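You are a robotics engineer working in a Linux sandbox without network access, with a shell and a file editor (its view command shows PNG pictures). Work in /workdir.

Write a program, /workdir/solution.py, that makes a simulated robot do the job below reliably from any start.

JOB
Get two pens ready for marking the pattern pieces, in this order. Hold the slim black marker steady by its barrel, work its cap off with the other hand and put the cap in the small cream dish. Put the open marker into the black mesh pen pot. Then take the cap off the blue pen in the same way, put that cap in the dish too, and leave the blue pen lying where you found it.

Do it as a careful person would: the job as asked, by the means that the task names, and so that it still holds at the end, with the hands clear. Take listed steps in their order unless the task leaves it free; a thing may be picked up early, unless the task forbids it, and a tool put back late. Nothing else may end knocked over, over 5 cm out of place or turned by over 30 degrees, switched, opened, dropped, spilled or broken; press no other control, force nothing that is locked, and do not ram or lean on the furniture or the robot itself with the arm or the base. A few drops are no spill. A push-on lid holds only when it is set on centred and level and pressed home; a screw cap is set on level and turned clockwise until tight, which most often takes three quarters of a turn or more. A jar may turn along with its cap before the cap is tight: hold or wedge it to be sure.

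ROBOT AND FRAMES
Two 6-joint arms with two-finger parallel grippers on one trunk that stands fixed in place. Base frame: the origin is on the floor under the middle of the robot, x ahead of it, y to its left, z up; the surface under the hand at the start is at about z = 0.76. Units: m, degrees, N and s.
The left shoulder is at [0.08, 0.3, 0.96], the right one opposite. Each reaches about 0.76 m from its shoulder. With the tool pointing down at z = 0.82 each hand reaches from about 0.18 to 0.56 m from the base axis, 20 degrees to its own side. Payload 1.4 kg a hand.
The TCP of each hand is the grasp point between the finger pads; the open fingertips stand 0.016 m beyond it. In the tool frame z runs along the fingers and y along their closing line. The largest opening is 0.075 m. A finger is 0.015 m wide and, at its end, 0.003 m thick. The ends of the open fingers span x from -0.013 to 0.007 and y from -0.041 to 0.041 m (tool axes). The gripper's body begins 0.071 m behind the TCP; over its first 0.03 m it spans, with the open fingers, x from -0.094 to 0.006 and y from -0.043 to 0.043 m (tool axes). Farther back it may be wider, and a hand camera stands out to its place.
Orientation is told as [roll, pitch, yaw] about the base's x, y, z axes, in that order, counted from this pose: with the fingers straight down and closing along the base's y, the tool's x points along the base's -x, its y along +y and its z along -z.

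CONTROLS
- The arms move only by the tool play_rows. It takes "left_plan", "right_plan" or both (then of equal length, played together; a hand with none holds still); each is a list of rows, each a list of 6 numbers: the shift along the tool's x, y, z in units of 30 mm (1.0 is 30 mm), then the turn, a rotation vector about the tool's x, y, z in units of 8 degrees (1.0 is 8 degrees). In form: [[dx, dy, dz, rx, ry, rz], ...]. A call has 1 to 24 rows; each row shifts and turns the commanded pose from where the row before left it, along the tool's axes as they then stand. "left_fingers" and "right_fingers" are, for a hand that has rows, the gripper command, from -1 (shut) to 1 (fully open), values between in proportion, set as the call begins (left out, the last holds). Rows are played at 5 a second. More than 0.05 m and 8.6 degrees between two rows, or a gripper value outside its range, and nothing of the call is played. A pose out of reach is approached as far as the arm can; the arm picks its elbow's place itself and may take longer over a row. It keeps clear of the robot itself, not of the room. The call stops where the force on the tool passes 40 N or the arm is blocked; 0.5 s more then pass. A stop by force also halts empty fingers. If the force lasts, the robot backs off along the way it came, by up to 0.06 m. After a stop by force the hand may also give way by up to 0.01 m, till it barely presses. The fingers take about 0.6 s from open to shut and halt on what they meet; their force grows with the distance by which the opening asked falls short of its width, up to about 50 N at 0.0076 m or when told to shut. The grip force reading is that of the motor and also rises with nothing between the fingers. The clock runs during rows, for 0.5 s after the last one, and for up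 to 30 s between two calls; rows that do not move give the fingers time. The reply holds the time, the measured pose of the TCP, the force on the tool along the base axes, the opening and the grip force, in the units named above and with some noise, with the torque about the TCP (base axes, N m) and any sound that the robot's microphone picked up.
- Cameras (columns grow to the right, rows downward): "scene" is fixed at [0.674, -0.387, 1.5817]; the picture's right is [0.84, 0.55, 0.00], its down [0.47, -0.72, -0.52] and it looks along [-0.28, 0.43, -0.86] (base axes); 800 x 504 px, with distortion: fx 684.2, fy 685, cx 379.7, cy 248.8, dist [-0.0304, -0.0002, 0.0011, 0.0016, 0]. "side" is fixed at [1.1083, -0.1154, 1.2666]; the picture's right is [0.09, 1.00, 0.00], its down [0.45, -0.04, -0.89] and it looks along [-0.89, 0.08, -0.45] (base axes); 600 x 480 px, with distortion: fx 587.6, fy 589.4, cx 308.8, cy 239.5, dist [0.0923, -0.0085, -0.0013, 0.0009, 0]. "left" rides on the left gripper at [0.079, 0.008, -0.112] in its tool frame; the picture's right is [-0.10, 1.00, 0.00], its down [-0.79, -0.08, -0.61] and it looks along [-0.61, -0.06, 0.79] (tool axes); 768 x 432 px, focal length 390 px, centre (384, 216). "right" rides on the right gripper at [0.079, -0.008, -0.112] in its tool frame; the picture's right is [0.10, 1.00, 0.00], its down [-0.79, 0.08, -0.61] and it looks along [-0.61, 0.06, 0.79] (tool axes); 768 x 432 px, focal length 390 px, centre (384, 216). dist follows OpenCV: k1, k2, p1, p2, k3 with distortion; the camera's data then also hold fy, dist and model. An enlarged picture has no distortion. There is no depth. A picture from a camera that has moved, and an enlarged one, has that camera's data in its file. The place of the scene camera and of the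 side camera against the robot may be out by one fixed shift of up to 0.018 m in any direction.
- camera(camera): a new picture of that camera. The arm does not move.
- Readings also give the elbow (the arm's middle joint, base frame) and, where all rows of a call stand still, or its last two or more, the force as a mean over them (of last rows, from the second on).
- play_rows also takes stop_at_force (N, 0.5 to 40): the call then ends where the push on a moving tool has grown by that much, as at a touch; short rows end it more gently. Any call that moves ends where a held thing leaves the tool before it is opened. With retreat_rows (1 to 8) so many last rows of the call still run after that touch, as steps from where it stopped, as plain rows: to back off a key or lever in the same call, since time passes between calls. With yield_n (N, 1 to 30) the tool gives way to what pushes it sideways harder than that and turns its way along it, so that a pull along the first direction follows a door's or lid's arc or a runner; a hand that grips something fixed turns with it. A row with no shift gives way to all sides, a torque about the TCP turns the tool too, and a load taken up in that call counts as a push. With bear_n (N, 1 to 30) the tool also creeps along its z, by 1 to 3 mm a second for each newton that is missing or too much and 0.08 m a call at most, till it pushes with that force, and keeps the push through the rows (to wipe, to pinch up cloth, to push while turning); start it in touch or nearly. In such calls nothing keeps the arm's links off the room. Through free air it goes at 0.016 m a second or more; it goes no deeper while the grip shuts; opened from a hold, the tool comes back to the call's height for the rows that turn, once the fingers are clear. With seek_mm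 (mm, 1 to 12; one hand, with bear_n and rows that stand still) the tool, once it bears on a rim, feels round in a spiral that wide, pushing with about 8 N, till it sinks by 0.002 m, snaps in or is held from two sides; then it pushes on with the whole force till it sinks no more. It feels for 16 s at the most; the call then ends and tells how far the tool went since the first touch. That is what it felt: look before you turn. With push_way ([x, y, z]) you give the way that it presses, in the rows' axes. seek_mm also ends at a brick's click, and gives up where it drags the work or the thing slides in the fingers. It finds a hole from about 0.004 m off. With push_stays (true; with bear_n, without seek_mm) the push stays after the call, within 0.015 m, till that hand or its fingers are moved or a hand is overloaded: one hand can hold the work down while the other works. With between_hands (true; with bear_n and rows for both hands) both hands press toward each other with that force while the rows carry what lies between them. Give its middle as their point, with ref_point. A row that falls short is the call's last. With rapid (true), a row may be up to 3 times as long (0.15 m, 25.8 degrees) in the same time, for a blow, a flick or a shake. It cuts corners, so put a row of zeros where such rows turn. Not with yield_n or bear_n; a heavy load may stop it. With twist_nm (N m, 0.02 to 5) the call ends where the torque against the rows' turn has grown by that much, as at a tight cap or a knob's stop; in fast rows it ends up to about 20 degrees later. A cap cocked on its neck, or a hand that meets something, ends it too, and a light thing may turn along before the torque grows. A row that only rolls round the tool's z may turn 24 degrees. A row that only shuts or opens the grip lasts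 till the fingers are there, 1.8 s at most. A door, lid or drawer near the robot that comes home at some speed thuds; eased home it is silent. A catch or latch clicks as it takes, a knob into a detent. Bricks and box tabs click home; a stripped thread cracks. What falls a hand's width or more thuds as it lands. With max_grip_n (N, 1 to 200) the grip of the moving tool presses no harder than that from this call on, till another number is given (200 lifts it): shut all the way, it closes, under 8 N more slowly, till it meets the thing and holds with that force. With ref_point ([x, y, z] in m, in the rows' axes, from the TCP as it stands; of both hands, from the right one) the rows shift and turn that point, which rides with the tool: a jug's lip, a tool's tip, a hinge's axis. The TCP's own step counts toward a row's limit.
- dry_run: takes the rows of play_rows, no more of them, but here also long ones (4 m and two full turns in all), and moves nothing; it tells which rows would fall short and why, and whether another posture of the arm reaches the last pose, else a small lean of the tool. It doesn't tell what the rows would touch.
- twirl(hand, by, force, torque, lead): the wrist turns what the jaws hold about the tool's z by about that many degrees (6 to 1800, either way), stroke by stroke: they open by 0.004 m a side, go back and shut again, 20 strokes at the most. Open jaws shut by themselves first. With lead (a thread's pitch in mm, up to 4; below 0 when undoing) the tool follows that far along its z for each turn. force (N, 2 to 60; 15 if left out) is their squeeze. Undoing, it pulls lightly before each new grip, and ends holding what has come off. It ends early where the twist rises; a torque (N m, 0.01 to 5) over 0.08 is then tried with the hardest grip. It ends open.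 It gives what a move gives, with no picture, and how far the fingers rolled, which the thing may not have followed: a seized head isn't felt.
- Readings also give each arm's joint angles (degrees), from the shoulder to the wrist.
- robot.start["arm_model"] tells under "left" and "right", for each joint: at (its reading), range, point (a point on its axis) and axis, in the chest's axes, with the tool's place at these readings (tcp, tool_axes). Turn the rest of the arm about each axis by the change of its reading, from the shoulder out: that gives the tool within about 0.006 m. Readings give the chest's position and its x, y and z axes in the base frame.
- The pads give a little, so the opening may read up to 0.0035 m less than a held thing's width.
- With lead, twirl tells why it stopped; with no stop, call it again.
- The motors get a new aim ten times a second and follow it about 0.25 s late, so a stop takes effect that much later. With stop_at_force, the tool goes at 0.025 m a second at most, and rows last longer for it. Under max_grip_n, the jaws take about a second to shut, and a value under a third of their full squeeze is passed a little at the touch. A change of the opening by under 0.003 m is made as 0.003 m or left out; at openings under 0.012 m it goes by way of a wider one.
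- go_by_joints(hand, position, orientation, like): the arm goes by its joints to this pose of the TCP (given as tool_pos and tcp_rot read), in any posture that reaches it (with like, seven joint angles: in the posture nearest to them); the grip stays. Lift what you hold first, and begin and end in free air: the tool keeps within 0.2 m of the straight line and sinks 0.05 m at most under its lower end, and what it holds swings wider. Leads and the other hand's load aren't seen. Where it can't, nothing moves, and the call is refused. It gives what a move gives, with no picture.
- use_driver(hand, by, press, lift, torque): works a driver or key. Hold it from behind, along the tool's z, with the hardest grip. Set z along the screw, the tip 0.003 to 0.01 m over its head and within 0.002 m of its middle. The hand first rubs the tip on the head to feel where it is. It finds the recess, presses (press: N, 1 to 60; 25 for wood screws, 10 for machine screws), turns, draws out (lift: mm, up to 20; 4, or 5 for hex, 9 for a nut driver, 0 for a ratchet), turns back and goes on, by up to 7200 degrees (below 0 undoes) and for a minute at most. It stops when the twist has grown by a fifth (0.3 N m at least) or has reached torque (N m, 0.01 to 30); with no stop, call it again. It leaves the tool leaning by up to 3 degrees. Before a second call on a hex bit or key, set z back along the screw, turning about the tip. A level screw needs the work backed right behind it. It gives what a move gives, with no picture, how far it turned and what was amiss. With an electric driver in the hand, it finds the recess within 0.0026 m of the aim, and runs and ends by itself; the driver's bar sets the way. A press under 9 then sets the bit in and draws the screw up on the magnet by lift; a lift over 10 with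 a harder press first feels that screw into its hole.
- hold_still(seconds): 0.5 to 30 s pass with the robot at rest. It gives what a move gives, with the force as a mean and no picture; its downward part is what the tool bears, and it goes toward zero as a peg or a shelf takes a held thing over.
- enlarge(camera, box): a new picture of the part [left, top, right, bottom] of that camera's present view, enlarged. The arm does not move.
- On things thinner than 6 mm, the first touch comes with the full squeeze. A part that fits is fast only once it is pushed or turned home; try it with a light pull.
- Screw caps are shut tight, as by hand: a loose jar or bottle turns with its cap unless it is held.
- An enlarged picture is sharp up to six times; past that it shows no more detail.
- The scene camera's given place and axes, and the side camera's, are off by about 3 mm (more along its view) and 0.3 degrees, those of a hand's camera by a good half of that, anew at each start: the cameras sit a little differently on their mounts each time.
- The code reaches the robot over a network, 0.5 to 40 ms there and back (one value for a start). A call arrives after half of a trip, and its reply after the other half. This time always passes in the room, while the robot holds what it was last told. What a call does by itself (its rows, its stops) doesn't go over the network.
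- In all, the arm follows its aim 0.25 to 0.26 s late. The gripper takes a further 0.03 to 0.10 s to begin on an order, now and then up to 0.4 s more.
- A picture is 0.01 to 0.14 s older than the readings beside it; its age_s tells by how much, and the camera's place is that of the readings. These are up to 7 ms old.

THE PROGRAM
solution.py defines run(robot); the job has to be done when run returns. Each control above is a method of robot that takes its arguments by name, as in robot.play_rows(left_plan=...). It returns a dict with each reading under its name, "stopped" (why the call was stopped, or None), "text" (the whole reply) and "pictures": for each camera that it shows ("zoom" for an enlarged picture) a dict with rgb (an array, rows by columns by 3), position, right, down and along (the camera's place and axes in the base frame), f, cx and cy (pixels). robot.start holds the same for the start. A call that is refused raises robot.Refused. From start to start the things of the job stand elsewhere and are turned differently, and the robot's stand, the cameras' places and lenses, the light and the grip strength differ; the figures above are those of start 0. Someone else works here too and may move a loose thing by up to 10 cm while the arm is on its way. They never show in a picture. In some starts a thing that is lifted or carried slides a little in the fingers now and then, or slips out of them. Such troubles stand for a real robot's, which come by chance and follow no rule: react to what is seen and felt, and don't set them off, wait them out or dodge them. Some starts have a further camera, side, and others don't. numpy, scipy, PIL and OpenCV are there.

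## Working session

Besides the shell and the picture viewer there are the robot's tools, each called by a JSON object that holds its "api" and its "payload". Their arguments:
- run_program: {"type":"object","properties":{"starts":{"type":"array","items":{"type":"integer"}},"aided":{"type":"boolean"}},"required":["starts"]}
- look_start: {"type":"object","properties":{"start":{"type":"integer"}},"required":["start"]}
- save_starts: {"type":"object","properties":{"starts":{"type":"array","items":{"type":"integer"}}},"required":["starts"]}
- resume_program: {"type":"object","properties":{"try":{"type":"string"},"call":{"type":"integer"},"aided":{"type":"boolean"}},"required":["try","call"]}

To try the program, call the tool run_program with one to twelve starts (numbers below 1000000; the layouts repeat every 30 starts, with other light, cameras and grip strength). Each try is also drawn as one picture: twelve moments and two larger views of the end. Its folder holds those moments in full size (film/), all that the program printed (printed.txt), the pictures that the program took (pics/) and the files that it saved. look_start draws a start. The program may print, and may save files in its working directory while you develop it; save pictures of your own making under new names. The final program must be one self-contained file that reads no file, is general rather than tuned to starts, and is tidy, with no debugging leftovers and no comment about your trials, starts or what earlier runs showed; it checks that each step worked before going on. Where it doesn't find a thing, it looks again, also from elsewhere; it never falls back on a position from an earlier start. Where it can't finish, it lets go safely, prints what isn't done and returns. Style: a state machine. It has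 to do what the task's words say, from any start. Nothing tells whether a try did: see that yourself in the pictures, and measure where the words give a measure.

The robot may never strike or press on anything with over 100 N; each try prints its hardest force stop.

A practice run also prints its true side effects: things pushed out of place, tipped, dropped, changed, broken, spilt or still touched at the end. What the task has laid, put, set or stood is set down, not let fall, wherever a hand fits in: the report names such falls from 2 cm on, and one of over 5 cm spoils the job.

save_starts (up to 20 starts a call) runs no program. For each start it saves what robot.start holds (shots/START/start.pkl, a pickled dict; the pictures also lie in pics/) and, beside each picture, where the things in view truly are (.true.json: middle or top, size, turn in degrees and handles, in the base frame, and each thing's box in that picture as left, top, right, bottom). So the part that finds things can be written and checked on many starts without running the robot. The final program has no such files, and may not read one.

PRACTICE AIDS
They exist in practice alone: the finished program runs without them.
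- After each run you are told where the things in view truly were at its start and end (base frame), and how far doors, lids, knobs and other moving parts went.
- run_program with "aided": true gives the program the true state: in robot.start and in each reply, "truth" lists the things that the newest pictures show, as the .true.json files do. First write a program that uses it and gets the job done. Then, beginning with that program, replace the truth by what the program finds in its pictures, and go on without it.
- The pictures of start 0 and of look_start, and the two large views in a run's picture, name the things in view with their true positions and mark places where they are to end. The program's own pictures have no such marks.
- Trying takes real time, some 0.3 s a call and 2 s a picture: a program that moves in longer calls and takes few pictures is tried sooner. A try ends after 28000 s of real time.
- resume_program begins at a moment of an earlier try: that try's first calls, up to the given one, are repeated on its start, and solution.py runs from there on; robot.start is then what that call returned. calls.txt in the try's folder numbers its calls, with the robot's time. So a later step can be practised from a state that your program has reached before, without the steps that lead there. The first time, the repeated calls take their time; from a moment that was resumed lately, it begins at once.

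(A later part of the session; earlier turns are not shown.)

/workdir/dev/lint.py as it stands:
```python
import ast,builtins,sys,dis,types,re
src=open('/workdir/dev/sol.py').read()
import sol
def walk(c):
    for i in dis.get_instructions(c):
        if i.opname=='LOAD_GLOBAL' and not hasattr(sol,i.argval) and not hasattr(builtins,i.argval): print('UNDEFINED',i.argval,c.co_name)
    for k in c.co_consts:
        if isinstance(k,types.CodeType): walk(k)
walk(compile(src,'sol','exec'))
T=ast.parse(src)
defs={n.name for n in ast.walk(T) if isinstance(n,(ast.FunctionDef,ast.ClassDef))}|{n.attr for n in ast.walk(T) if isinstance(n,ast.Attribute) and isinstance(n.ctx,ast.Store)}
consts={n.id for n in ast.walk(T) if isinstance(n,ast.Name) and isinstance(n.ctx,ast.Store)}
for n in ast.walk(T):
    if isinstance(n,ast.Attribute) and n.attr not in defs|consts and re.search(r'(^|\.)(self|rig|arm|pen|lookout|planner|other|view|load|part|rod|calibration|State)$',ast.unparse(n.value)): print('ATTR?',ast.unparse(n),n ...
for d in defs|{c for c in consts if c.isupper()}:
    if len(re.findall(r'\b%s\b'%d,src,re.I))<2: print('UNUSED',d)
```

{"api": "run_program", "payload": {"starts": [7,8,11,12,13,14,15,16,17,18,19], "aided": true}}

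```text
start 7: the program ran to its end; ended at 377 s after 236 calls; force stops 0; side effects: none; picture: runs/014_start7/film.png
truly, at the start (base frame, m): pattern marker middle [0.551, 0.081, 0.766], turned -135.0 degrees; button dish middle [0.332, -0.02, 0.776], turned 74.0 degrees; pen pot middle [0.501, -0.071, 0.809], turned 76.0 degrees; blue fabric pen middle [0.477, -0.184, 0.766], turned -135.0 degrees; pen cap middle [0.516, -0.227, 0.766], turned -135.0 degrees; red fabric pen middle [0.55, -0.28, 0.766], turned -128.0 degrees; pen cap middle [0.594, -0.318, 0.766], turned -128.0 degrees; pen cap middle [0.509, 0.12, 0.766], turned -135.0 degrees; pocket welt piece middle [0.636, -0.24, 0.761], its own corners [[0.608, -0.142, 0.76], [0.538, -0.212, 0.76], [0.665, -0.339, 0.761], [0.735, -0.269, 0.76]], 100% lying open; fill flap middle [0.247, -0.669, 0.857], turned to -0.0 degrees (shut 0.0, open 120.0); steam iron middle [0.177, -0.649, 0.829], turned 164.0 degrees
truly, at the end (base frame, m): pattern marker middle [0.502, -0.067, 0.819], turned -57.0 degrees; button dish middle [0.334, -0.018, 0.776], turned 74.0 degrees; pen pot middle [0.501, -0.07, 0.809], turned 76.0 degrees; blue fabric pen middle [0.483, -0.184, 0.765], turned -138.0 degrees; red fabric pen middle [0.55, -0.28, 0.766], turned -128.0 degrees; pen cap middle [0.594, -0.318, 0.766], turned -128.0 degrees; pocket welt piece middle [0.636, -0.24, 0.761], its own corners [[0.608, -0.142, 0.76], [0.538, -0.212, 0.76], [0.665, -0.339, 0.761], [0.735, -0.269, 0.76]], 100% lying open; pen cap middle [0.328, -0.036, 0.773], turned 49.0 degrees; pen cap middle [0.337, -0.01, 0.773], turned -114.0 degrees; fill flap middle [0.247, -0.669, 0.857], turned to -0.0 degrees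 (shut 0.0, open 120.0); interfacing offcut middle [0.508, -0.67, 0.766], its own corners [[0.502, -0.633, 0.766], [0.448, -0.688, 0.767], [0.524, -0.696, 0.766], [0.584, -0.68, 0.766]], 100% lying open; steam iron middle [0.177, -0.649, 0.829], turned 164.0 degrees
truly, parts that move: fill flap turns from 0 (shut) to 120 (open) degrees: -0 at the start, -0 to -0 on the way, -0 at the end; steam slider slides from 0 (shut) to 10 (open) mm: 0 at the start, 0 to 0 on the way, 0 at the end; spray button slides from 0 (shut) to 5 (open) mm: -0 at the start, -0 to -0 on the way, -0 at the end; heat dial turns from 0 (shut) to 270 (open) degrees: 0 at the start, 0 to 0 on the way, 0 at the end; steam shot button slides from 0 (shut) to 5 (open) mm: -0 at the start, -0 to -0 on the way, -0 at the end
The job is done.

start 8: the program ran to its end; ended at 531 s after 347 calls; force stops 0; side effects: none; picture: runs/014_start8/film.png
truly, at the start (base frame, m): pattern marker middle [0.622, 0.081, 0.766], turned -135.0 degrees; button dish middle [0.45, 0.065, 0.776], turned -34.0 degrees; pen pot middle [0.661, -0.08, 0.809], turned 162.0 degrees; blue fabric pen middle [0.548, -0.184, 0.766], turned -135.0 degrees; pen cap middle [0.587, -0.227, 0.766], turned -135.0 degrees; red fabric pen middle [0.621, -0.28, 0.766], turned -128.0 degrees; pen cap middle [0.579, 0.12, 0.766], turned -135.0 degrees; pen cap middle [0.665, -0.318, 0.766], turned -128.0 degrees; pocket welt piece middle [0.707, -0.24, 0.761], its own corners [[0.679, -0.142, 0.76], [0.608, -0.212, 0.76], [0.735, -0.339, 0.761], [0.806, -0.269, 0.76]], 100% lying open; spray button middle [0.282, -0.65, 0.877], slid to -0.0 (shut 0.0, open 0.005); fill flap middle [0.318, -0.669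, 0.857], turned to -0.0 degrees (shut 0.0, open 120.0); heat dial middle [0.241, -0.647, 0.836], turned to 0.0 degrees (shut 0.0, open 270.0); steam shot button middle [0.278, -0.666, 0.877], slid to -0.0 (shut 0.0, open 0.005); steam iron middle [0.247, -0.649, 0.829], turned 164.0 degrees; interfacing offcut middle [0.579, -0.67, 0.766], its own corners [[0.573, -0.633, 0.766], [0.519, -0.688, 0.767], [0.595, -0.696, 0.766], [0.655, -0.68, 0.766]], 100% lying open
truly, at the end (base frame, m): pattern marker middle [0.657, -0.082, 0.82], turned -23.0 degrees; button dish middle [0.45, 0.065, 0.776], turned -34.0 degrees; pen pot middle [0.661, -0.08, 0.809], turned 164.0 degrees; blue fabric pen middle [0.55, -0.178, 0.765], turned -138.0 degrees; red fabric pen middle [0.621, -0.28, 0.766], turned -128.0 degrees; pen cap middle [0.445, 0.065, 0.773], turned 3.0 degrees; pen cap middle [0.468, 0.057, 0.773], turned 22.0 degrees; pen cap middle [0.665, -0.318, 0.766], turned -128.0 degrees; pocket welt piece middle [0.707, -0.24, 0.761], its own corners [[0.679, -0.142, 0.76], [0.608, -0.212, 0.76], [0.735, -0.339, 0.761], [0.806, -0.269, 0.76]], 100% lying open; spray button middle [0.282, -0.65, 0.877], slid to -0.0 (shut 0.0, open 0.005); fill flap middle [0.318, -0.669, 0.857], turned to -0.0 degrees (shut 0.0, open 120.0); heat dial middle [0.241, -0.647, 0.836], turned to 0.0 degrees (shut 0.0, open 270.0); steam shot button middle [0.278, -0.666, 0.877], slid to -0.0 (shut 0.0, open 0.005); steam iron middle [0.247, -0.649, 0.829], turned 164.0 degrees
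truly, parts that move: spray button slides from 0 (shut) to 5 (open) mm: -0 at the start, -0 to -0 on the way, -0 at the end; fill flap turns from 0 (shut) to 120 (open) degrees: -0 at the start, -0 to -0 on the way, -0 at the end; heat dial turns from 0 (shut) to 270 (open) degrees: 0 at the start, 0 to 0 on the way, 0 at the end; steam shot button slides from 0 (shut) to 5 (open) mm: -0 at the start, -0 to -0 on the way, -0 at the end; steam slider slides from 0 (shut) to 10 (open) mm: 0 at the start, 0 to 0 on the way, 0 at the end
Setback in JOIN_HANDS: a move fell short: stopped in row 4 (left hand): the held thing left the tool; the commanded pose is now the measured one
The job is done.

start 11: the program ran to its end; ended at 349 s after 219 calls; force stops 0; side effects: none; picture: runs/014_start11/film.png
truly, at the start (base frame, m): pattern marker middle [0.587, 0.116, 0.766], turned -135.0 degrees; button dish middle [0.41, 0.041, 0.776], turned 124.0 degrees; pen pot middle [0.569, 0.014, 0.809], turned 125.0 degrees; blue fabric pen middle [0.512, -0.149, 0.766], turned -135.0 degrees; pen cap middle [0.551, -0.191, 0.766], turned -135.0 degrees; red fabric pen middle [0.586, -0.245, 0.766], turned -128.0 degrees; pen cap middle [0.544, 0.155, 0.766], turned -135.0 degrees; pen cap middle [0.629, -0.283, 0.766], turned -128.0 degrees; pocket welt piece middle [0.672, -0.205, 0.761], its own corners [[0.644, -0.106, 0.76], [0.573, -0.177, 0.76], [0.7, -0.304, 0.761], [0.771, -0.233, 0.76]], 100% lying open; spray button middle [0.247, -0.615, 0.877], slid to -0.0 (shut 0.0, open 0.005); steam slider middle [0.266, -0.623, 0.866], slid to 0.0 (shut 0.0, open 0.01); fill flap middle [0.283, -0.633, 0.857], turned to -0.0 degrees (shut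 0.0, open 120.0); steam shot button middle [0.242, -0.63, 0.877], slid to -0.0 (shut 0.0, open 0.005); heat dial middle [0.205, -0.612, 0.836], turned to 0.0 degrees (shut 0.0, open 270.0); steam iron middle [0.212, -0.614, 0.829], turned 164.0 degrees; interfacing offcut middle [0.544, -0.634, 0.766], its own corners [[0.537, -0.597, 0.766], [0.483, -0.653, 0.767], [0.559, -0.661, 0.766], [0.619, -0.645, 0.766]], 100% lying open
truly, at the end (base frame, m): pattern marker middle [0.565, 0.01, 0.82], turned 150.0 degrees; button dish middle [0.409, 0.043, 0.776], turned 122.0 degrees; pen pot middle [0.569, 0.014, 0.809], turned 125.0 degrees; blue fabric pen middle [0.518, -0.143, 0.765], turned -137.0 degrees; red fabric pen middle [0.586, -0.245, 0.766], turned -128.0 degrees; pen cap middle [0.629, -0.283, 0.766], turned -128.0 degrees; pen cap middle [0.41, 0.048, 0.773], turned 72.0 degrees; pen cap middle [0.404, 0.023, 0.773], turned -63.0 degrees; pocket welt piece middle [0.672, -0.205, 0.761], its own corners [[0.644, -0.106, 0.76], [0.573, -0.177, 0.76], [0.7, -0.304, 0.761], [0.771, -0.233, 0.76]], 100% lying open; spray button middle [0.247, -0.615, 0.877], slid to -0.0 (shut 0.0, open 0.005); steam slider middle [0.266, -0.623, 0.866], slid to 0.0 (shut 0.0, open 0.01); fill flap middle [0.283, -0.633, 0.857], turned to -0.0 degrees (shut 0.0, open 120.0); steam shot button middle [0.242, -0.63, 0.877], slid to -0.0 (shut 0.0, open 0.005); heat dial middle [0.205, -0.612, 0.836], turned to 0.0 degrees (shut 0.0, open 270.0); steam iron middle [0.212, -0.614, 0.829], turned 164.0 degrees; interfacing offcut middle [0.544, -0.634, 0.766], its own corners [[0.537, -0.597, 0.766], [0.483, -0.653, 0.767], [0.559, -0.661, 0.766], [0.619, -0.645, 0.766]],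 100% lying open
truly, parts that move: spray button slides from 0 (shut) to 5 (open) mm: -0 at the start, -0 to -0 on the way, -0 at the end; steam slider slides from 0 (shut) to 10 (open) mm: 0 at the start, 0 to 0 on the way, 0 at the end; fill flap turns from 0 (shut) to 120 (open) degrees: -0 at the start, -0 to -0 on the way, -0 at the end; steam shot button slides from 0 (shut) to 5 (open) mm: -0 at the start, -0 to -0 on the way, -0 at the end; heat dial turns from 0 (shut) to 270 (open) degrees: 0 at the start, 0 to 0 on the way, 0 at the end
The job is done.

start 12: the program ran to its end; ended at 355 s after 215 calls; force stops 0; side effects: none; picture: runs/014_start12/film.png
truly, at the start (base frame, m): pattern marker middle [0.622, 0.152, 0.766], turned -135.0 degrees; button dish middle [0.508, 0.087, 0.776], turned 113.0 degrees; pen pot middle [0.598, -0.051, 0.809], turned -70.0 degrees; blue fabric pen middle [0.548, -0.113, 0.766], turned -135.0 degrees; pen cap middle [0.579, 0.191, 0.766], turned -135.0 degrees; pen cap middle [0.587, -0.156, 0.766], turned -135.0 degrees; red fabric pen middle [0.621, -0.209, 0.766], turned -128.0 degrees; pen cap middle [0.665, -0.247, 0.766], turned -128.0 degrees; steam iron middle [0.247, -0.578, 0.829], turned 164.0 degrees; pocket welt piece middle [0.707, -0.17, 0.761], its own corners [[0.679, -0.071, 0.76], [0.608, -0.141, 0.76], [0.735, -0.269, 0.761], [0.806, -0.198, 0.76]], 100% lying open; interfacing offcut middle [0.579, -0.599, 0.766], its own corners [[0.573, -0.562, 0.766], [0.519, -0.618, 0.767], [0.595, -0.625, 0.766], [0.655, -0.61, 0.766]], 100% lying open
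truly, at the end (base frame, m): pattern marker middle [0.594, -0.053, 0.82], turned 98.0 degrees; button dish middle [0.506, 0.085, 0.776], turned 114.0 degrees; pen pot middle [0.598, -0.051, 0.809], turned -70.0 degrees; blue fabric pen middle [0.548, -0.112, 0.765], turned -135.0 degrees; pen cap middle [0.511, 0.094, 0.773], turned -108.0 degrees; red fabric pen middle [0.621, -0.209, 0.766], turned -128.0 degrees; pen cap middle [0.506, 0.067, 0.773], turned -9.0 degrees; pen cap middle [0.665, -0.247, 0.766], turned -128.0 degrees; fill flap middle [0.318, -0.598, 0.857], turned to -0.0 degrees (shut 0.0, open 120.0); steam iron middle [0.247, -0.578, 0.829], turned 164.0 degrees; pocket welt piece middle [0.707, -0.17, 0.761], its own corners [[0.679, -0.071, 0.76], [0.608, -0.141, 0.76], [0.735, -0.269, 0.761], [0.806, -0.198, 0.76]], 100% lying open; interfacing offcut middle [0.579, -0.599, 0.766], its own corners [[0.573, -0.562, 0.766], [0.519, -0.618, 0.767], [0.595, -0.625, 0.766], [0.655, -0.61, 0.766]], 100% lying open
truly, parts that move: spray button slides from 0 (shut) to 5 (open) mm: -0 at the start, -0 to -0 on the way, -0 at the end; steam slider slides from 0 (shut) to 10 (open) mm: 0 at the start, 0 to 0 on the way, 0 at the end; fill flap turns from 0 (shut) to 120 (open) degrees: -0 at the start, -0 to -0 on the way, -0 at the end; heat dial turns from 0 (shut) to 270 (open) degrees: 0 at the start, 0 to 0 on the way, 0 at the end
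The job is done.

start 13: the program ran to its end; ended at 362 s after 224 calls; force stops 0; side effects: none; picture: runs/014_start13/film.png
truly, at the start (base frame, m): pattern marker middle [0.622, 0.081, 0.766], turned -135.0 degrees; button dish middle [0.397, 0.01, 0.776], turned -92.0 degrees; pen pot middle [0.577, -0.1, 0.809], turned -90.0 degrees; blue fabric pen middle [0.548, -0.184, 0.766], turned -135.0 degrees; pen cap middle [0.587, -0.227, 0.766], turned -135.0 degrees; red fabric pen middle [0.621, -0.28, 0.766], turned -128.0 degrees; pen cap middle [0.579, 0.12, 0.766], turned -135.0 degrees; pen cap middle [0.665, -0.318, 0.766], turned -128.0 degrees; pocket welt piece middle [0.707, -0.24, 0.761], its own corners [[0.679, -0.142, 0.76], [0.608, -0.212, 0.76], [0.735, -0.339, 0.761], [0.806, -0.269, 0.76]], 100% lying open; spray button middle [0.282, -0.65, 0.877], slid to -0.0 (shut 0.0, open 0.005); steam slider middle [0.301, -0.659, 0.866], slid to 0.0 (shut 0.0, open 0.01); fill flap middle [0.318, -0.669, 0.857], turned to -0.0 degrees (shut 0.0, open 120.0); heat dial middle [0.241, -0.647, 0.836], turned to 0.0 degrees (shut 0.0, open 270.0); steam shot button middle [0.278, -0.666, 0.877], slid to -0.0 (shut 0.0, open 0.005); steam iron middle [0.247, -0.649, 0.829], turned 164.0 degrees; interfacing offcut middle [0.579, -0.67, 0.766], its own corners [[0.573, -0.633, 0.766], [0.519, -0.688, 0.767], [0.595, -0.696, 0.766], [0.655, -0.68, 0.766]], 100% lying open
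truly, at the end (base frame, m): pattern marker middle [0.6, -0.055, 0.827], turned 0.0 degrees; button dish middle [0.397, 0.009, 0.776], turned -92.0 degrees; pen pot middle [0.611, -0.04, 0.809], turned -91.0 degrees; blue fabric pen middle [0.553, -0.18, 0.765], turned -137.0 degrees; red fabric pen middle [0.621, -0.28, 0.766], turned -128.0 degrees; pen cap middle [0.665, -0.318, 0.766], turned -128.0 degrees; pen cap middle [0.4, 0.022, 0.773], turned 67.0 degrees; pen cap middle [0.393, -0.002, 0.773], turned -126.0 degrees; pocket welt piece middle [0.707, -0.24, 0.761], its own corners [[0.679, -0.142, 0.76], [0.608, -0.212, 0.76], [0.735, -0.339, 0.761], [0.806, -0.269, 0.76]], 100% lying open; spray button middle [0.282, -0.65, 0.877], slid to -0.0 (shut 0.0, open 0.005); steam slider middle [0.301, -0.659, 0.866], slid to 0.0 (shut 0.0, open 0.01); fill flap middle [0.318, -0.669, 0.857], turned to -0.0 degrees (shut 0.0, open 120.0); heat dial middle [0.241, -0.647, 0.836], turned to 0.0 degrees (shut 0.0, open 270.0); steam shot button middle [0.278, -0.666, 0.877], slid to -0.0 (shut 0.0, open 0.005); steam iron middle [0.247, -0.649, 0.829], turned 164.0 degrees; interfacing offcut middle [0.579, -0.67, 0.766], its own corners [[0.573, -0.633, 0.766], [0.519, -0.688, 0.767], [0.595, -0.696, 0.766], [0.655, -0.68, 0.766]], 100% lying open
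truly, parts that move: spray button slides from 0 (shut) to 5 (open) mm: -0 at the start, -0 to -0 on the way, -0 at the end; steam slider slides from 0 (shut) to 10 (open) mm: 0 at the start, 0 to 0 on the way, 0 at the end; fill flap turns from 0 (shut) to 120 (open) degrees: -0 at the start, -0 to -0 on the way, -0 at the end; heat dial turns from 0 (shut) to 270 (open) degrees: 0 at the start, 0 to 0 on the way, 0 at the end; steam shot button slides from 0 (shut) to 5 (open) mm: -0 at the start, -0 to -0 on the way, -0 at the end
The job is done.

start 14: the program ran to its end; ended at 344 s after 216 calls; force stops 0; side effects: none; picture: runs/014_start14/film.png
truly, at the start (base frame, m): pattern marker middle [0.551, 0.081, 0.766], turned -135.0 degrees; button dish middle [0.413, 0.055, 0.776], turned -141.0 degrees; pen pot middle [0.576, -0.059, 0.809], turned -26.0 degrees; blue fabric pen middle [0.477, -0.184, 0.766], turned -135.0 degrees; pen cap middle [0.516, -0.227, 0.766], turned -135.0 degrees; red fabric pen middle [0.55, -0.28, 0.766], turned -128.0 degrees; pen cap middle [0.594, -0.318, 0.766], turned -128.0 degrees; pen cap middle [0.509, 0.12, 0.766], turned -135.0 degrees; pocket welt piece middle [0.636, -0.24, 0.761], its own corners [[0.608, -0.142, 0.76], [0.538, -0.212, 0.76], [0.665, -0.339, 0.761], [0.735, -0.269, 0.76]], 100% lying open; interfacing offcut middle [0.508, -0.67, 0.766], its own corners [[0.502, -0.633, 0.766], [0.448, -0.688, 0.767], [0.524, -0.696, 0.766], [0.584, -0.68, 0.766]], 100% lying open; steam iron middle [0.177, -0.649, 0.829], turned 164.0 degrees
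truly, at the end (base frame, m): pattern marker middle [0.574, -0.062, 0.82], turned 29.0 degrees; button dish middle [0.413, 0.055, 0.776], turned -141.0 degrees; pen pot middle [0.576, -0.059, 0.809], turned -26.0 degrees; blue fabric pen middle [0.482, -0.176, 0.765], turned -137.0 degrees; red fabric pen middle [0.55, -0.28, 0.766], turned -128.0 degrees; pen cap middle [0.594, -0.318, 0.766], turned -128.0 degrees; pen cap middle [0.416, 0.063, 0.773], turned -108.0 degrees; pen cap middle [0.412, 0.036, 0.773], turned -142.0 degrees; pocket welt piece middle [0.636, -0.24, 0.761], its own corners [[0.608, -0.142, 0.76], [0.538, -0.212, 0.76], [0.665, -0.339, 0.761], [0.735, -0.269, 0.76]], 100% lying open; interfacing offcut middle [0.508, -0.67, 0.766], its own corners [[0.502, -0.633, 0.766], [0.448, -0.688, 0.767], [0.524, -0.696, 0.766], [0.584, -0.68, 0.766]], 100% lying open; steam iron middle [0.177, -0.649, 0.829], turned 164.0 degrees
truly, parts that move: steam slider slides from 0 (shut) to 10 (open) mm: 0 at the start, 0 to 0 on the way, 0 at the end; spray button slides from 0 (shut) to 5 (open) mm: -0 at the start, -0 to -0 on the way, -0 at the end; fill flap turns from 0 (shut) to 120 (open) degrees: -0 at the start, -0 to -0 on the way, -0 at the end; heat dial turns from 0 (shut) to 270 (open) degrees: 0 at the start, 0 to 0 on the way, 0 at the end
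The job is done.

start 15: the program ran to its end; ended at 335 s after 215 calls; force stops 0; side effects: none; picture: runs/014_start15/film.png
truly, at the start (base frame, m): pattern marker middle [0.587, 0.116, 0.766], turned -135.0 degrees; button dish middle [0.457, 0.04, 0.776], turned -122.0 degrees; pen pot middle [0.563, -0.062, 0.809], turned 69.0 degrees; blue fabric pen middle [0.512, -0.149, 0.766], turned -135.0 degrees; pen cap middle [0.551, -0.191, 0.766], turned -135.0 degrees; red fabric pen middle [0.586, -0.245, 0.766], turned -128.0 degrees; pen cap middle [0.544, 0.155, 0.766], turned -135.0 degrees; pen cap middle [0.629, -0.283, 0.766], turned -128.0 degrees; pocket welt piece middle [0.672, -0.205, 0.761], its own corners [[0.644, -0.106, 0.76], [0.573, -0.177, 0.76], [0.7, -0.304, 0.761], [0.771, -0.233, 0.76]], 100% lying open; spray button middle [0.247, -0.615, 0.877], slid to -0.0 (shut 0.0, open 0.005); steam slider middle [0.266, -0.623, 0.866], slid to 0.0 (shut 0.0, open 0.01); fill flap middle [0.283, -0.633, 0.857], turned to -0.0 degrees (shut 0.0, open 120.0); steam shot button middle [0.242, -0.63, 0.877], slid to -0.0 (shut 0.0, open 0.005); heat dial middle [0.205, -0.612, 0.836], turned to 0.0 degrees (shut 0.0, open 270.0); steam iron middle [0.212, -0.614, 0.829], turned 164.0 degrees; interfacing offcut middle [0.544, -0.634, 0.766], its own corners [[0.537, -0.597, 0.766], [0.483, -0.653, 0.767], [0.559, -0.661, 0.766], [0.619, -0.645, 0.766]], 100% lying open
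truly, at the end (base frame, m): pattern marker middle [0.611, -0.018, 0.82], turned 45.0 degrees; button dish middle [0.457, 0.04, 0.776], turned -122.0 degrees; pen pot middle [0.616, -0.018, 0.809], turned 69.0 degrees; blue fabric pen middle [0.52, -0.144, 0.765], turned -138.0 degrees; red fabric pen middle [0.586, -0.245, 0.766], turned -128.0 degrees; pen cap middle [0.629, -0.283, 0.766], turned -128.0 degrees; pen cap middle [0.46, 0.051, 0.773], turned -108.0 degrees; pocket welt piece middle [0.672, -0.205, 0.761], its own corners [[0.644, -0.106, 0.76], [0.573, -0.177, 0.76], [0.7, -0.304, 0.761], [0.771, -0.233, 0.76]], 100% lying open; pen cap middle [0.45, 0.028, 0.773], turned 56.0 degrees; spray button middle [0.247, -0.615, 0.877], slid to -0.0 (shut 0.0, open 0.005); steam slider middle [0.266, -0.623, 0.866], slid to 0.0 (shut 0.0, open 0.01); fill flap middle [0.283, -0.633, 0.857], turned to -0.0 degrees (shut 0.0, open 120.0); steam shot button middle [0.242, -0.63, 0.877], slid to -0.0 (shut 0.0, open 0.005); heat dial middle [0.205, -0.612, 0.836], turned to 0.0 degrees (shut 0.0, open 270.0); steam iron middle [0.212, -0.614, 0.829], turned 164.0 degrees; interfacing offcut middle [0.544, -0.634, 0.766], its own corners [[0.537, -0.597, 0.766], [0.483, -0.653, 0.767], [0.559, -0.661, 0.766], [0.619, -0.645, 0.766]], 100% lying open
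truly, parts that move: spray button slides from 0 (shut) to 5 (open) mm: -0 at the start, -0 to -0 on the way, -0 at the end; steam slider slides from 0 (shut) to 10 (open) mm: 0 at the start, 0 to 0 on the way, 0 at the end; fill flap turns from 0 (shut) to 120 (open) degrees: -0 at the start, -0 to -0 on the way, -0 at the end; steam shot button slides from 0 (shut) to 5 (open) mm: -0 at the start, -0 to -0 on the way, -0 at the end; heat dial turns from 0 (shut) to 270 (open) degrees: 0 at the start, 0 to 0 on the way, 0 at the end
The job is done.

start 16: the program ran to its end; ended at 390 s after 240 calls; force stops 0; side effects: none; picture: runs/014_start16/film.png
truly, at the start (base frame, m): pattern marker middle [0.433, 0.097, 0.766], turned -90.0 degrees; button dish middle [0.315, -0.03, 0.776], turned 85.0 degrees; pen pot middle [0.575, 0.107, 0.809], turned 110.0 degrees; blue fabric pen middle [0.567, -0.143, 0.766], turned -90.0 degrees; pen cap middle [0.375, 0.095, 0.766], turned -90.0 degrees; pattern weight middle [0.64, 0.285, 0.775], turned -90.0 degrees; pen cap middle [0.625, -0.145, 0.766], turned -90.0 degrees; red fabric pen middle [0.687, -0.159, 0.766], turned -83.0 degrees; pattern weight middle [0.715, 0.287, 0.775], turned -70.0 degrees; pen cap middle [0.745, -0.155, 0.766], turned -83.0 degrees; pattern weight middle [0.79, 0.283, 0.775], turned -50.0 degrees; pocket welt piece middle [0.72, -0.07, 0.761], its own corners [[0.63, -0.02, 0.76], [0.63, -0.12, 0.76], [0.81, -0.12, 0.761], [0.81, -0.02, 0.76]], 100% lying open
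truly, at the end (base frame, m): pattern marker middle [0.58, 0.105, 0.82], turned 157.0 degrees; button dish middle [0.315, -0.029, 0.776], turned 85.0 degrees; pen pot middle [0.575, 0.107, 0.809], turned 111.0 degrees; blue fabric pen middle [0.566, -0.135, 0.765], turned -92.0 degrees; pattern weight middle [0.64, 0.285, 0.775], turned -90.0 degrees; pen cap middle [0.331, -0.05, 0.776], turned -87.0 degrees; pen cap middle [0.318, -0.024, 0.773], turned -43.0 degrees; red fabric pen middle [0.687, -0.159, 0.766], turned -83.0 degrees; pattern weight middle [0.715, 0.287, 0.775], turned -70.0 degrees; pen cap middle [0.745, -0.155, 0.766], turned -83.0 degrees; pocket welt piece middle [0.72, -0.07, 0.761], its own corners [[0.63, -0.02, 0.76], [0.63, -0.12, 0.76], [0.81, -0.12, 0.761], [0.81, -0.02, 0.76]], 100% lying open; pattern weight middle [0.79, 0.283, 0.775], turned -50.0 degrees
The job is done.

start 17: the program ran to its end; ended at 367 s after 228 calls; force stops 0; side effects: none; picture: runs/014_start17/film.png
truly, at the start (base frame, m): pattern marker middle [0.622, 0.152, 0.766], turned -135.0 degrees; button dish middle [0.484, 0.048, 0.776], turned -135.0 degrees; pen pot middle [0.647, 0.005, 0.809], turned 145.0 degrees; blue fabric pen middle [0.548, -0.113, 0.766], turned -135.0 degrees; pen cap middle [0.579, 0.191, 0.766], turned -135.0 degrees; pen cap middle [0.587, -0.156, 0.766], turned -135.0 degrees; red fabric pen middle [0.621, -0.209, 0.766], turned -128.0 degrees; pen cap middle [0.665, -0.247, 0.766], turned -128.0 degrees; steam iron middle [0.247, -0.578, 0.829], turned 164.0 degrees; pocket welt piece middle [0.707, -0.17, 0.761], its own corners [[0.679, -0.071, 0.76], [0.608, -0.141, 0.76], [0.735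, -0.269, 0.761], [0.806, -0.198, 0.76]], 100% lying open; interfacing offcut middle [0.579, -0.599, 0.766], its own corners [[0.573, -0.562, 0.766], [0.519, -0.618, 0.767], [0.595, -0.625, 0.766], [0.655, -0.61, 0.766]], 100% lying open
truly, at the end (base frame, m): pattern marker middle [0.646, 0.003, 0.819], turned -46.0 degrees; button dish middle [0.484, 0.048, 0.776], turned -135.0 degrees; pen pot middle [0.648, 0.005, 0.809], turned 145.0 degrees; blue fabric pen middle [0.55, -0.107, 0.765], turned -137.0 degrees; red fabric pen middle [0.621, -0.209, 0.766], turned -128.0 degrees; pen cap middle [0.486, 0.059, 0.773], turned -107.0 degrees; pen cap middle [0.477, 0.039, 0.773], turned 57.0 degrees; pen cap middle [0.665, -0.247, 0.766], turned -128.0 degrees; fill flap middle [0.318, -0.598, 0.857], turned to -0.0 degrees (shut 0.0, open 120.0); steam iron middle [0.247, -0.578, 0.829], turned 164.0 degrees; pocket welt piece middle [0.707, -0.17, 0.761], its own corners [[0.679, -0.071, 0.76], [0.608, -0.141, 0.76], [0.735, -0.269, 0.761], [0.806, -0.198, 0.76]], 100% lying open; interfacing offcut middle [0.579, -0.599, 0.766], its own corners [[0.573, -0.562, 0.766], [0.519, -0.618, 0.767], [0.595, -0.625, 0.766], [0.655, -0.61, 0.766]], 100% lying open
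truly, parts that move: self clean button slides from 0 (shut) to 2 (open) mm: -0 at the start, -0 to -0 on the way, -0 at the end; spray button slides from 0 (shut) to 5 (open) mm: -0 at the start, -0 to -0 on the way, -0 at the end; steam slider slides from 0 (shut) to 10 (open) mm: 0 at the start, 0 to 0 on the way, 0 at the end; fill flap turns from 0 (shut) to 120 (open) degrees: -0 at the start, -0 to -0 on the way, -0 at the end; heat dial turns from 0 (shut) to 270 (open) degrees: 0 at the start, 0 to 0 on the way, 0 at the end; steam shot button slides from 0 (shut) to 5 (open) mm: -0 at the start, -0 to -0 on the way, -0 at the end
The job is done.

start 18: the program ran to its end; ended at 357 s after 232 calls; force stops 0; side effects: none; picture: runs/014_start18/film.png
truly, at the start (base frame, m): pattern marker middle [0.587, 0.116, 0.766], turned -135.0 degrees; button dish middle [0.425, 0.057, 0.776], turned -129.0 degrees; pen pot middle [0.639, -0.013, 0.809], turned 37.0 degrees; blue fabric pen middle [0.512, -0.149, 0.766], turned -135.0 degrees; pen cap middle [0.551, -0.191, 0.766], turned -135.0 degrees; red fabric pen middle [0.586, -0.245, 0.766], turned -128.0 degrees; pen cap middle [0.544, 0.155, 0.766], turned -135.0 degrees; pen cap middle [0.629, -0.283, 0.766], turned -128.0 degrees; pocket welt piece middle [0.672, -0.205, 0.761], its own corners [[0.644, -0.106, 0.76], [0.573, -0.177, 0.76], [0.7, -0.304, 0.761], [0.771, -0.233, 0.76]], 100% lying open; heat dial middle [0.205, -0.612, 0.836], turned to 0.0 degrees (shut 0.0, open 270.0); steam iron middle [0.212, -0.614, 0.829], turned 164.0 degrees; interfacing offcut middle [0.544, -0.634, 0.766], its own corners [[0.537, -0.597, 0.766], [0.483, -0.653, 0.767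], [0.559, -0.661, 0.766], [0.619, -0.645, 0.766]], 100% lying open
truly, at the end (base frame, m): pattern marker middle [0.635, -0.019, 0.82], turned 77.0 degrees; button dish middle [0.425, 0.06, 0.776], turned -130.0 degrees; pen pot middle [0.638, -0.013, 0.809], turned 39.0 degrees; blue fabric pen middle [0.515, -0.141, 0.765], turned -138.0 degrees; red fabric pen middle [0.586, -0.245, 0.766], turned -128.0 degrees; pen cap middle [0.428, 0.066, 0.773], turned 74.0 degrees; pen cap middle [0.629, -0.283, 0.766], turned -128.0 degrees; pen cap middle [0.427, 0.042, 0.773], turned 96.0 degrees; pocket welt piece middle [0.672, -0.205, 0.761], its own corners [[0.644, -0.106, 0.76], [0.573, -0.177, 0.76], [0.7, -0.304, 0.761], [0.771, -0.233, 0.76]], 100% lying open; heat dial middle [0.205, -0.612, 0.836], turned to 0.0 degrees (shut 0.0, open 270.0); steam iron middle [0.212, -0.614, 0.829], turned 164.0 degrees; interfacing offcut middle [0.544, -0.634, 0.766], its own corners [[0.537, -0.597, 0.766], [0.483, -0.653, 0.767], [0.559, -0.661, 0.766], [0.619, -0.645, 0.766]], 100% lying open
truly, parts that move: heat dial turns from 0 (shut) to 270 (open) degrees: 0 at the start, 0 to 0 on the way, 0 at the end; spray button slides from 0 (shut) to 5 (open) mm: -0 at the start, -0 to -0 on the way, -0 at the end; steam slider slides from 0 (shut) to 10 (open) mm: 0 at the start, 0 to 0 on the way, 0 at the end; fill flap turns from 0 (shut) to 120 (open) degrees: -0 at the start, -0 to -0 on the way, -0 at the end
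The job is done.

start 19: the program ran to its end; ended at 441 s after 265 calls; force stops 0; side effects: none; picture: runs/014_start19/film.png
truly, at the start (base frame, m): pattern marker middle [0.587, 0.116, 0.766], turned -135.0 degrees; button dish middle [0.441, -0.011, 0.776], turned 128.0 degrees; pen pot middle [0.612, -0.007, 0.809], turned 48.0 degrees; blue fabric pen middle [0.512, -0.149, 0.766], turned -135.0 degrees; pen cap middle [0.551, -0.191, 0.766], turned -135.0 degrees; red fabric pen middle [0.586, -0.245, 0.766], turned -128.0 degrees; pen cap middle [0.544, 0.155, 0.766], turned -135.0 degrees; pen cap middle [0.629, -0.283, 0.766], turned -128.0 degrees; pocket welt piece middle [0.672, -0.205, 0.761], its own corners [[0.644, -0.106, 0.76], [0.573, -0.177, 0.76], [0.7, -0.304, 0.761], [0.771, -0.233, 0.76]], 100% lying open; steam iron middle [0.212, -0.614, 0.829], turned 164.0 degrees; interfacing offcut middle [0.544, -0.634, 0.766], its own corners [[0.537, -0.597, 0.766], [0.483, -0.653, 0.767], [0.559, -0.661, 0.766], [0.619, -0.645, 0.766]], 100% lying open
truly, at the end (base frame, m): pattern marker middle [0.611, -0.015, 0.82], turned 114.0 degrees; button dish middle [0.44, -0.011, 0.776], turned 128.0 degrees; pen pot middle [0.613, -0.007, 0.809], turned 48.0 degrees; blue fabric pen middle [0.507, -0.141, 0.765], turned 43.0 degrees; red fabric pen middle [0.586, -0.245, 0.766], turned -128.0 degrees; pen cap middle [0.629, -0.283, 0.766], turned -128.0 degrees; pen cap middle [0.437, -0.028, 0.773], turned 70.0 degrees; pocket welt piece middle [0.672, -0.205, 0.761], its own corners [[0.644, -0.106, 0.76], [0.573, -0.177, 0.76], [0.7, -0.304, 0.761], [0.771, -0.233, 0.76]], 100% lying open; pen cap middle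 [0.443, 0.0, 0.773], turned -109.0 degrees; fill flap middle [0.283, -0.633, 0.857], turned to -0.0 degrees (shut 0.0, open 120.0); steam iron middle [0.212, -0.614, 0.829], turned 164.0 degrees; interfacing offcut middle [0.544, -0.634, 0.766], its own corners [[0.537, -0.597, 0.766], [0.483, -0.653, 0.767], [0.559, -0.661, 0.766], [0.619, -0.645, 0.766]], 100% lying open
truly, parts that move: self clean button slides from 0 (shut) to 2 (open) mm: -0 at the start, -0 to -0 on the way, -0 at the end; spray button slides from 0 (shut) to 5 (open) mm: -0 at the start, -0 to -0 on the way, -0 at the end; steam slider slides from 0 (shut) to 10 (open) mm: 0 at the start, 0 to 0 on the way, 0 at the end; fill flap turns from 0 (shut) to 120 (open) degrees: -0 at the start, -0 to -0 on the way, -0 at the end; heat dial turns from 0 (shut) to 270 (open) degrees: 0 at the start, 0 to 0 on the way, 0 at the end; steam shot button slides from 0 (shut) to 5 (open) mm: -0 at the start, -0 to -0 on the way, -0 at the end
Setback in JOIN_HANDS: a move fell short: stopped in row 6 (left hand): the held thing left the tool; the commanded pose is now the measured one
The job is done.
```

```bash
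cd /workdir/dev; python sm.py 14 | grep -v "grip left (0.06\|job is done"
```

```text
##### 014_start18
  SURVEY [5] find red pen 0.87 [ 37.5 -26.2 -0.1]
  FETCH_PEN [129] grip left (-0.028, -0.048) 3
##### 014_start14
  SURVEY [18] learn left change [ 0.2 -1.5 -2.6] resid [ 0.3 -0.6 -0.3]
  POT_BARREL [115] learn left change [ 0.5 0.9 -1.7] resid [ 3. 4. -0.3]
  POT_BARREL [125] in pot 0.59
  FETCH_PEN [126] grip right (-0.028, -0.048) 3
##### 014_start17
  FETCH_PEN [57] unsettled left [ 2.4 -1. 3.8] tol 1.5
  POT_BARREL [110] held slide 5.9 pivot -0.6 err [2.7 0.9 4.2]
  FETCH_PEN [128] grip left (-0.028, -0.048) 3
  FETCH_PEN [155] unsettled left [-1.8 1.7 0.1] tol 1.0
##### 014_start8
  JOIN_HANDS [69] STOP stopped in row 4 (left hand): the held thing left the tool; the commanded pose is now the measured one 0.0 0.0301
  JOIN_HANDS [70] PRINT Setback in JOIN_HANDS: a move fell short: stopped in row 4 (left hand): the held thing left the tool; the commanded pose is now the measured one
  JOIN_HANDS [113] learn right change [ 1.3 0.1 -1.8] resid [ 0.1 -0.3 -0.2]
  JOIN_HANDS [115] held slide -20.8 pivot -0.4 err [-18.2 1.8 7.7]
  JOIN_HANDS [121] held slide -2.3 pivot 0.0 err [-20.1 1.5 8.7]
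  POT_BARREL [153] held slide 23.4 pivot 0.2 err [-1.1 -0. 1.2]
  FETCH_BARR [166] in pot 0.31
  FETCH_BARR [171] in pot 0.29
  FETCH_BARR [177] in pot 0.40
  FETCH_BARR [179] grip right (-0.048, -0.04) 0
  FETCH_BARR [191] find red pen 0.00 None
  FETCH_BARR [191] find red pen 0.03 [114.3 53.9 -5.1]
  FETCH_BARR [191] again red pen None
  POT_BARREL [235] in pot 0.59
  FETCH_PEN [236] grip left (-0.028, -0.048) 3
  FETCH_PEN [249] again red pen [11. -8.2]
  DISH_CAP [297] in dish black None
  DISH_CAP [297] in dish black None
  DISH_CAP [297] in dish black [31.2 -1.8]
  RETURN_BAR [321] learn right failed
  RETURN_BAR [323] again red pen [-5.3 1.4]
  CHECK_ALL [336] in dish black None
  CHECK_ALL [344] in pot 0.58
##### 014_start13
  SURVEY [12] MOVED pen pot [34. 59. 0.] -1.0
  SURVEY [18] learn left change [-1.2 0.3 3.7] resid [-0.5 -0.3 0.2]
  FETCH_PEN [124] grip right (-0.028, -0.048) 3
  FETCH_PEN [135] find red pen 0.89 [87.1 0.8 -5.1]
  FETCH_PEN [135] find red pen 0.66 [83.5 6.7 -5.1]
  FETCH_PEN [135] again red pen None
##### 014_start19
  FETCH_PEN [120] grip left (-0.028, -0.048) 3
  FETCH_PEN [136] unsettled left [ 0.4 -1.6 4.7] tol 1.5
  JOIN_HANDS [149] STOP stopped in row 6 (left hand): the held thing left the tool; the commanded pose is now the measured one 0.0 0.0339
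  JOIN_HANDS [150] PRINT Setback in JOIN_HANDS: a move fell short: stopped in row 6 (left hand): the held thing left the tool; the commanded pose is now the measured one
  FETCH_PEN [157] grip left (-0.028, -0.048) 3
  RETURN_BAR [232] learn right change [-0.2 -2.1 -0. ] resid [-1. -1.8 -1.1]
  CHECK_ALL [258] in dish blue None
##### 014_start15
  SURVEY [12] MOVED pen pot [50. 41. 0.] 1.0
  POT_BARREL [122] in pot 0.58
  FETCH_PEN [123] grip right (-0.028, -0.048) 3
  CHECK_ALL [212] in pot 0.57
##### 014_start7
  POT_BARREL [130] in pot 0.54
  FETCH_PEN [137] grip right (-0.028, -0.048) 3
  FETCH_PEN [149] again red pen [ 12.6 -11.6]
  DISH_CAP [191] in dish black None
  CHECK_ALL [225] in dish black None
  CHECK_ALL [233] in pot 0.55
##### 014_start12
  FETCH_PEN [123] grip right (-0.028, -0.048) 0
##### 014_start11
  FETCH_PEN [62] shut left 0.0116 tips 2.3 shift [ 3.9 -2.2 -0.2]
  FETCH_PEN [122] grip left (-0.028, -0.048) 3
  FETCH_PEN [138] unsettled left [-1.2 2. -4.8] tol 1.5
  JOIN_HANDS [160] learn right change [-1.2 0.1 -2.3] resid [-0.6 0.1 -0.3]
##### 014_start16
  FETCH_PEN [38] grip right (0.06, 0.062) 0
  POT_BARREL [108] learn right change [-0.4 0.4 -0.3] resid [-3.1 1. -1.1]
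  POT_BARREL [133] in pot 0.58
  FETCH_PEN [134] grip left (-0.028, -0.048) 3
  FETCH_PEN [151] unsettled left [ 2.1 -4. 10.1] tol 1.5
  FETCH_PEN [153] learn left failed
  DISH_CAP [196] in dish black None
  CHECK_ALL [237] in pot 0.55
```

```bash
cd /workdir; ls; ls dev dev/src runs | head -120; wc -l dev/src/*.py dev/sol.py; cat dev/build.sh; cat dev/wrapper.py; cat dev/cfg.py
```

```text
dev
pics
runs
shots
solution.py
start0
dev:
S6.pkl
__pycache__
a.txt
akin.py
b.txt
build.sh
cfg.py
e1.py
ed.py
grid.py
kin.py
lint.py
m.py
m0.png
m12.png
m18.png
m6.png
mont.py
sm.py
sol.py
spy.py
src
sv.py
t1.py
t10.py
t11.py
t12.py
t13.py
t14.py
t15.py
t16.py
t2.py
t3.py
t4.py
t5.py
t6.py
t7.py
t8.py
t9.py
tab.py
tl.py
v.png
v2.png
vis.py
wrapper.py

dev/src:
a_head.py
b_arm.py
c_view.py
d_calib.py
e_find.py
f_rig.py
g_plan.py
h_look.py
i_job.py

runs:
002_start0
003_start0
004_start0
004_start1
004_start10
005_start0
005_start9
006_start3
007_start3
008_start3
009_start0
010_start1
010_start10
010_start2
010_start4
010_start5
010_start6
011_start0
012_start11
012_start12
012_start13
012_start14
012_start4
012_start7
012_start8
012_start9
013_start4
013_start9
014_start11
014_start12
014_start13
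014_start14
014_start15
014_start16
014_start17
014_start18
014_start19
014_start7
014_start8
   132 dev/src/a_head.py
   173 dev/src/b_arm.py
    97 dev/src/c_view.py
   163 dev/src/d_calib.py
   339 dev/src/e_find.py
   326 dev/src/f_rig.py
   231 dev/src/g_plan.py
   130 dev/src/h_look.py
   521 dev/src/i_job.py
  2112 dev/sol.py
  4224 total
cd /workdir/dev; cat src/*.py > sol.py; python lint.py
import sys; sys.path.insert(0,'/workdir/dev')
import sol, spy as S, numpy as np, pickle, traceback, cfg
def run(robot):
    spy=S.Spy(robot); S.hook(sol,spy)
    try:
        job=S.load_job(cfg.RESUME,spy) if robot.start['time_s']>5 else sol.Job(spy)
        spy.job=job; cfg.prepare(sol,spy,job); job.run()
    except Exception: traceback.print_exc(file=spy.out); print('CRASH')
    pickle.dump(spy.log,open('log.pkl','wb')); spy.out.close()
RESUME=''
def prepare(sol,spy,job): pass
```

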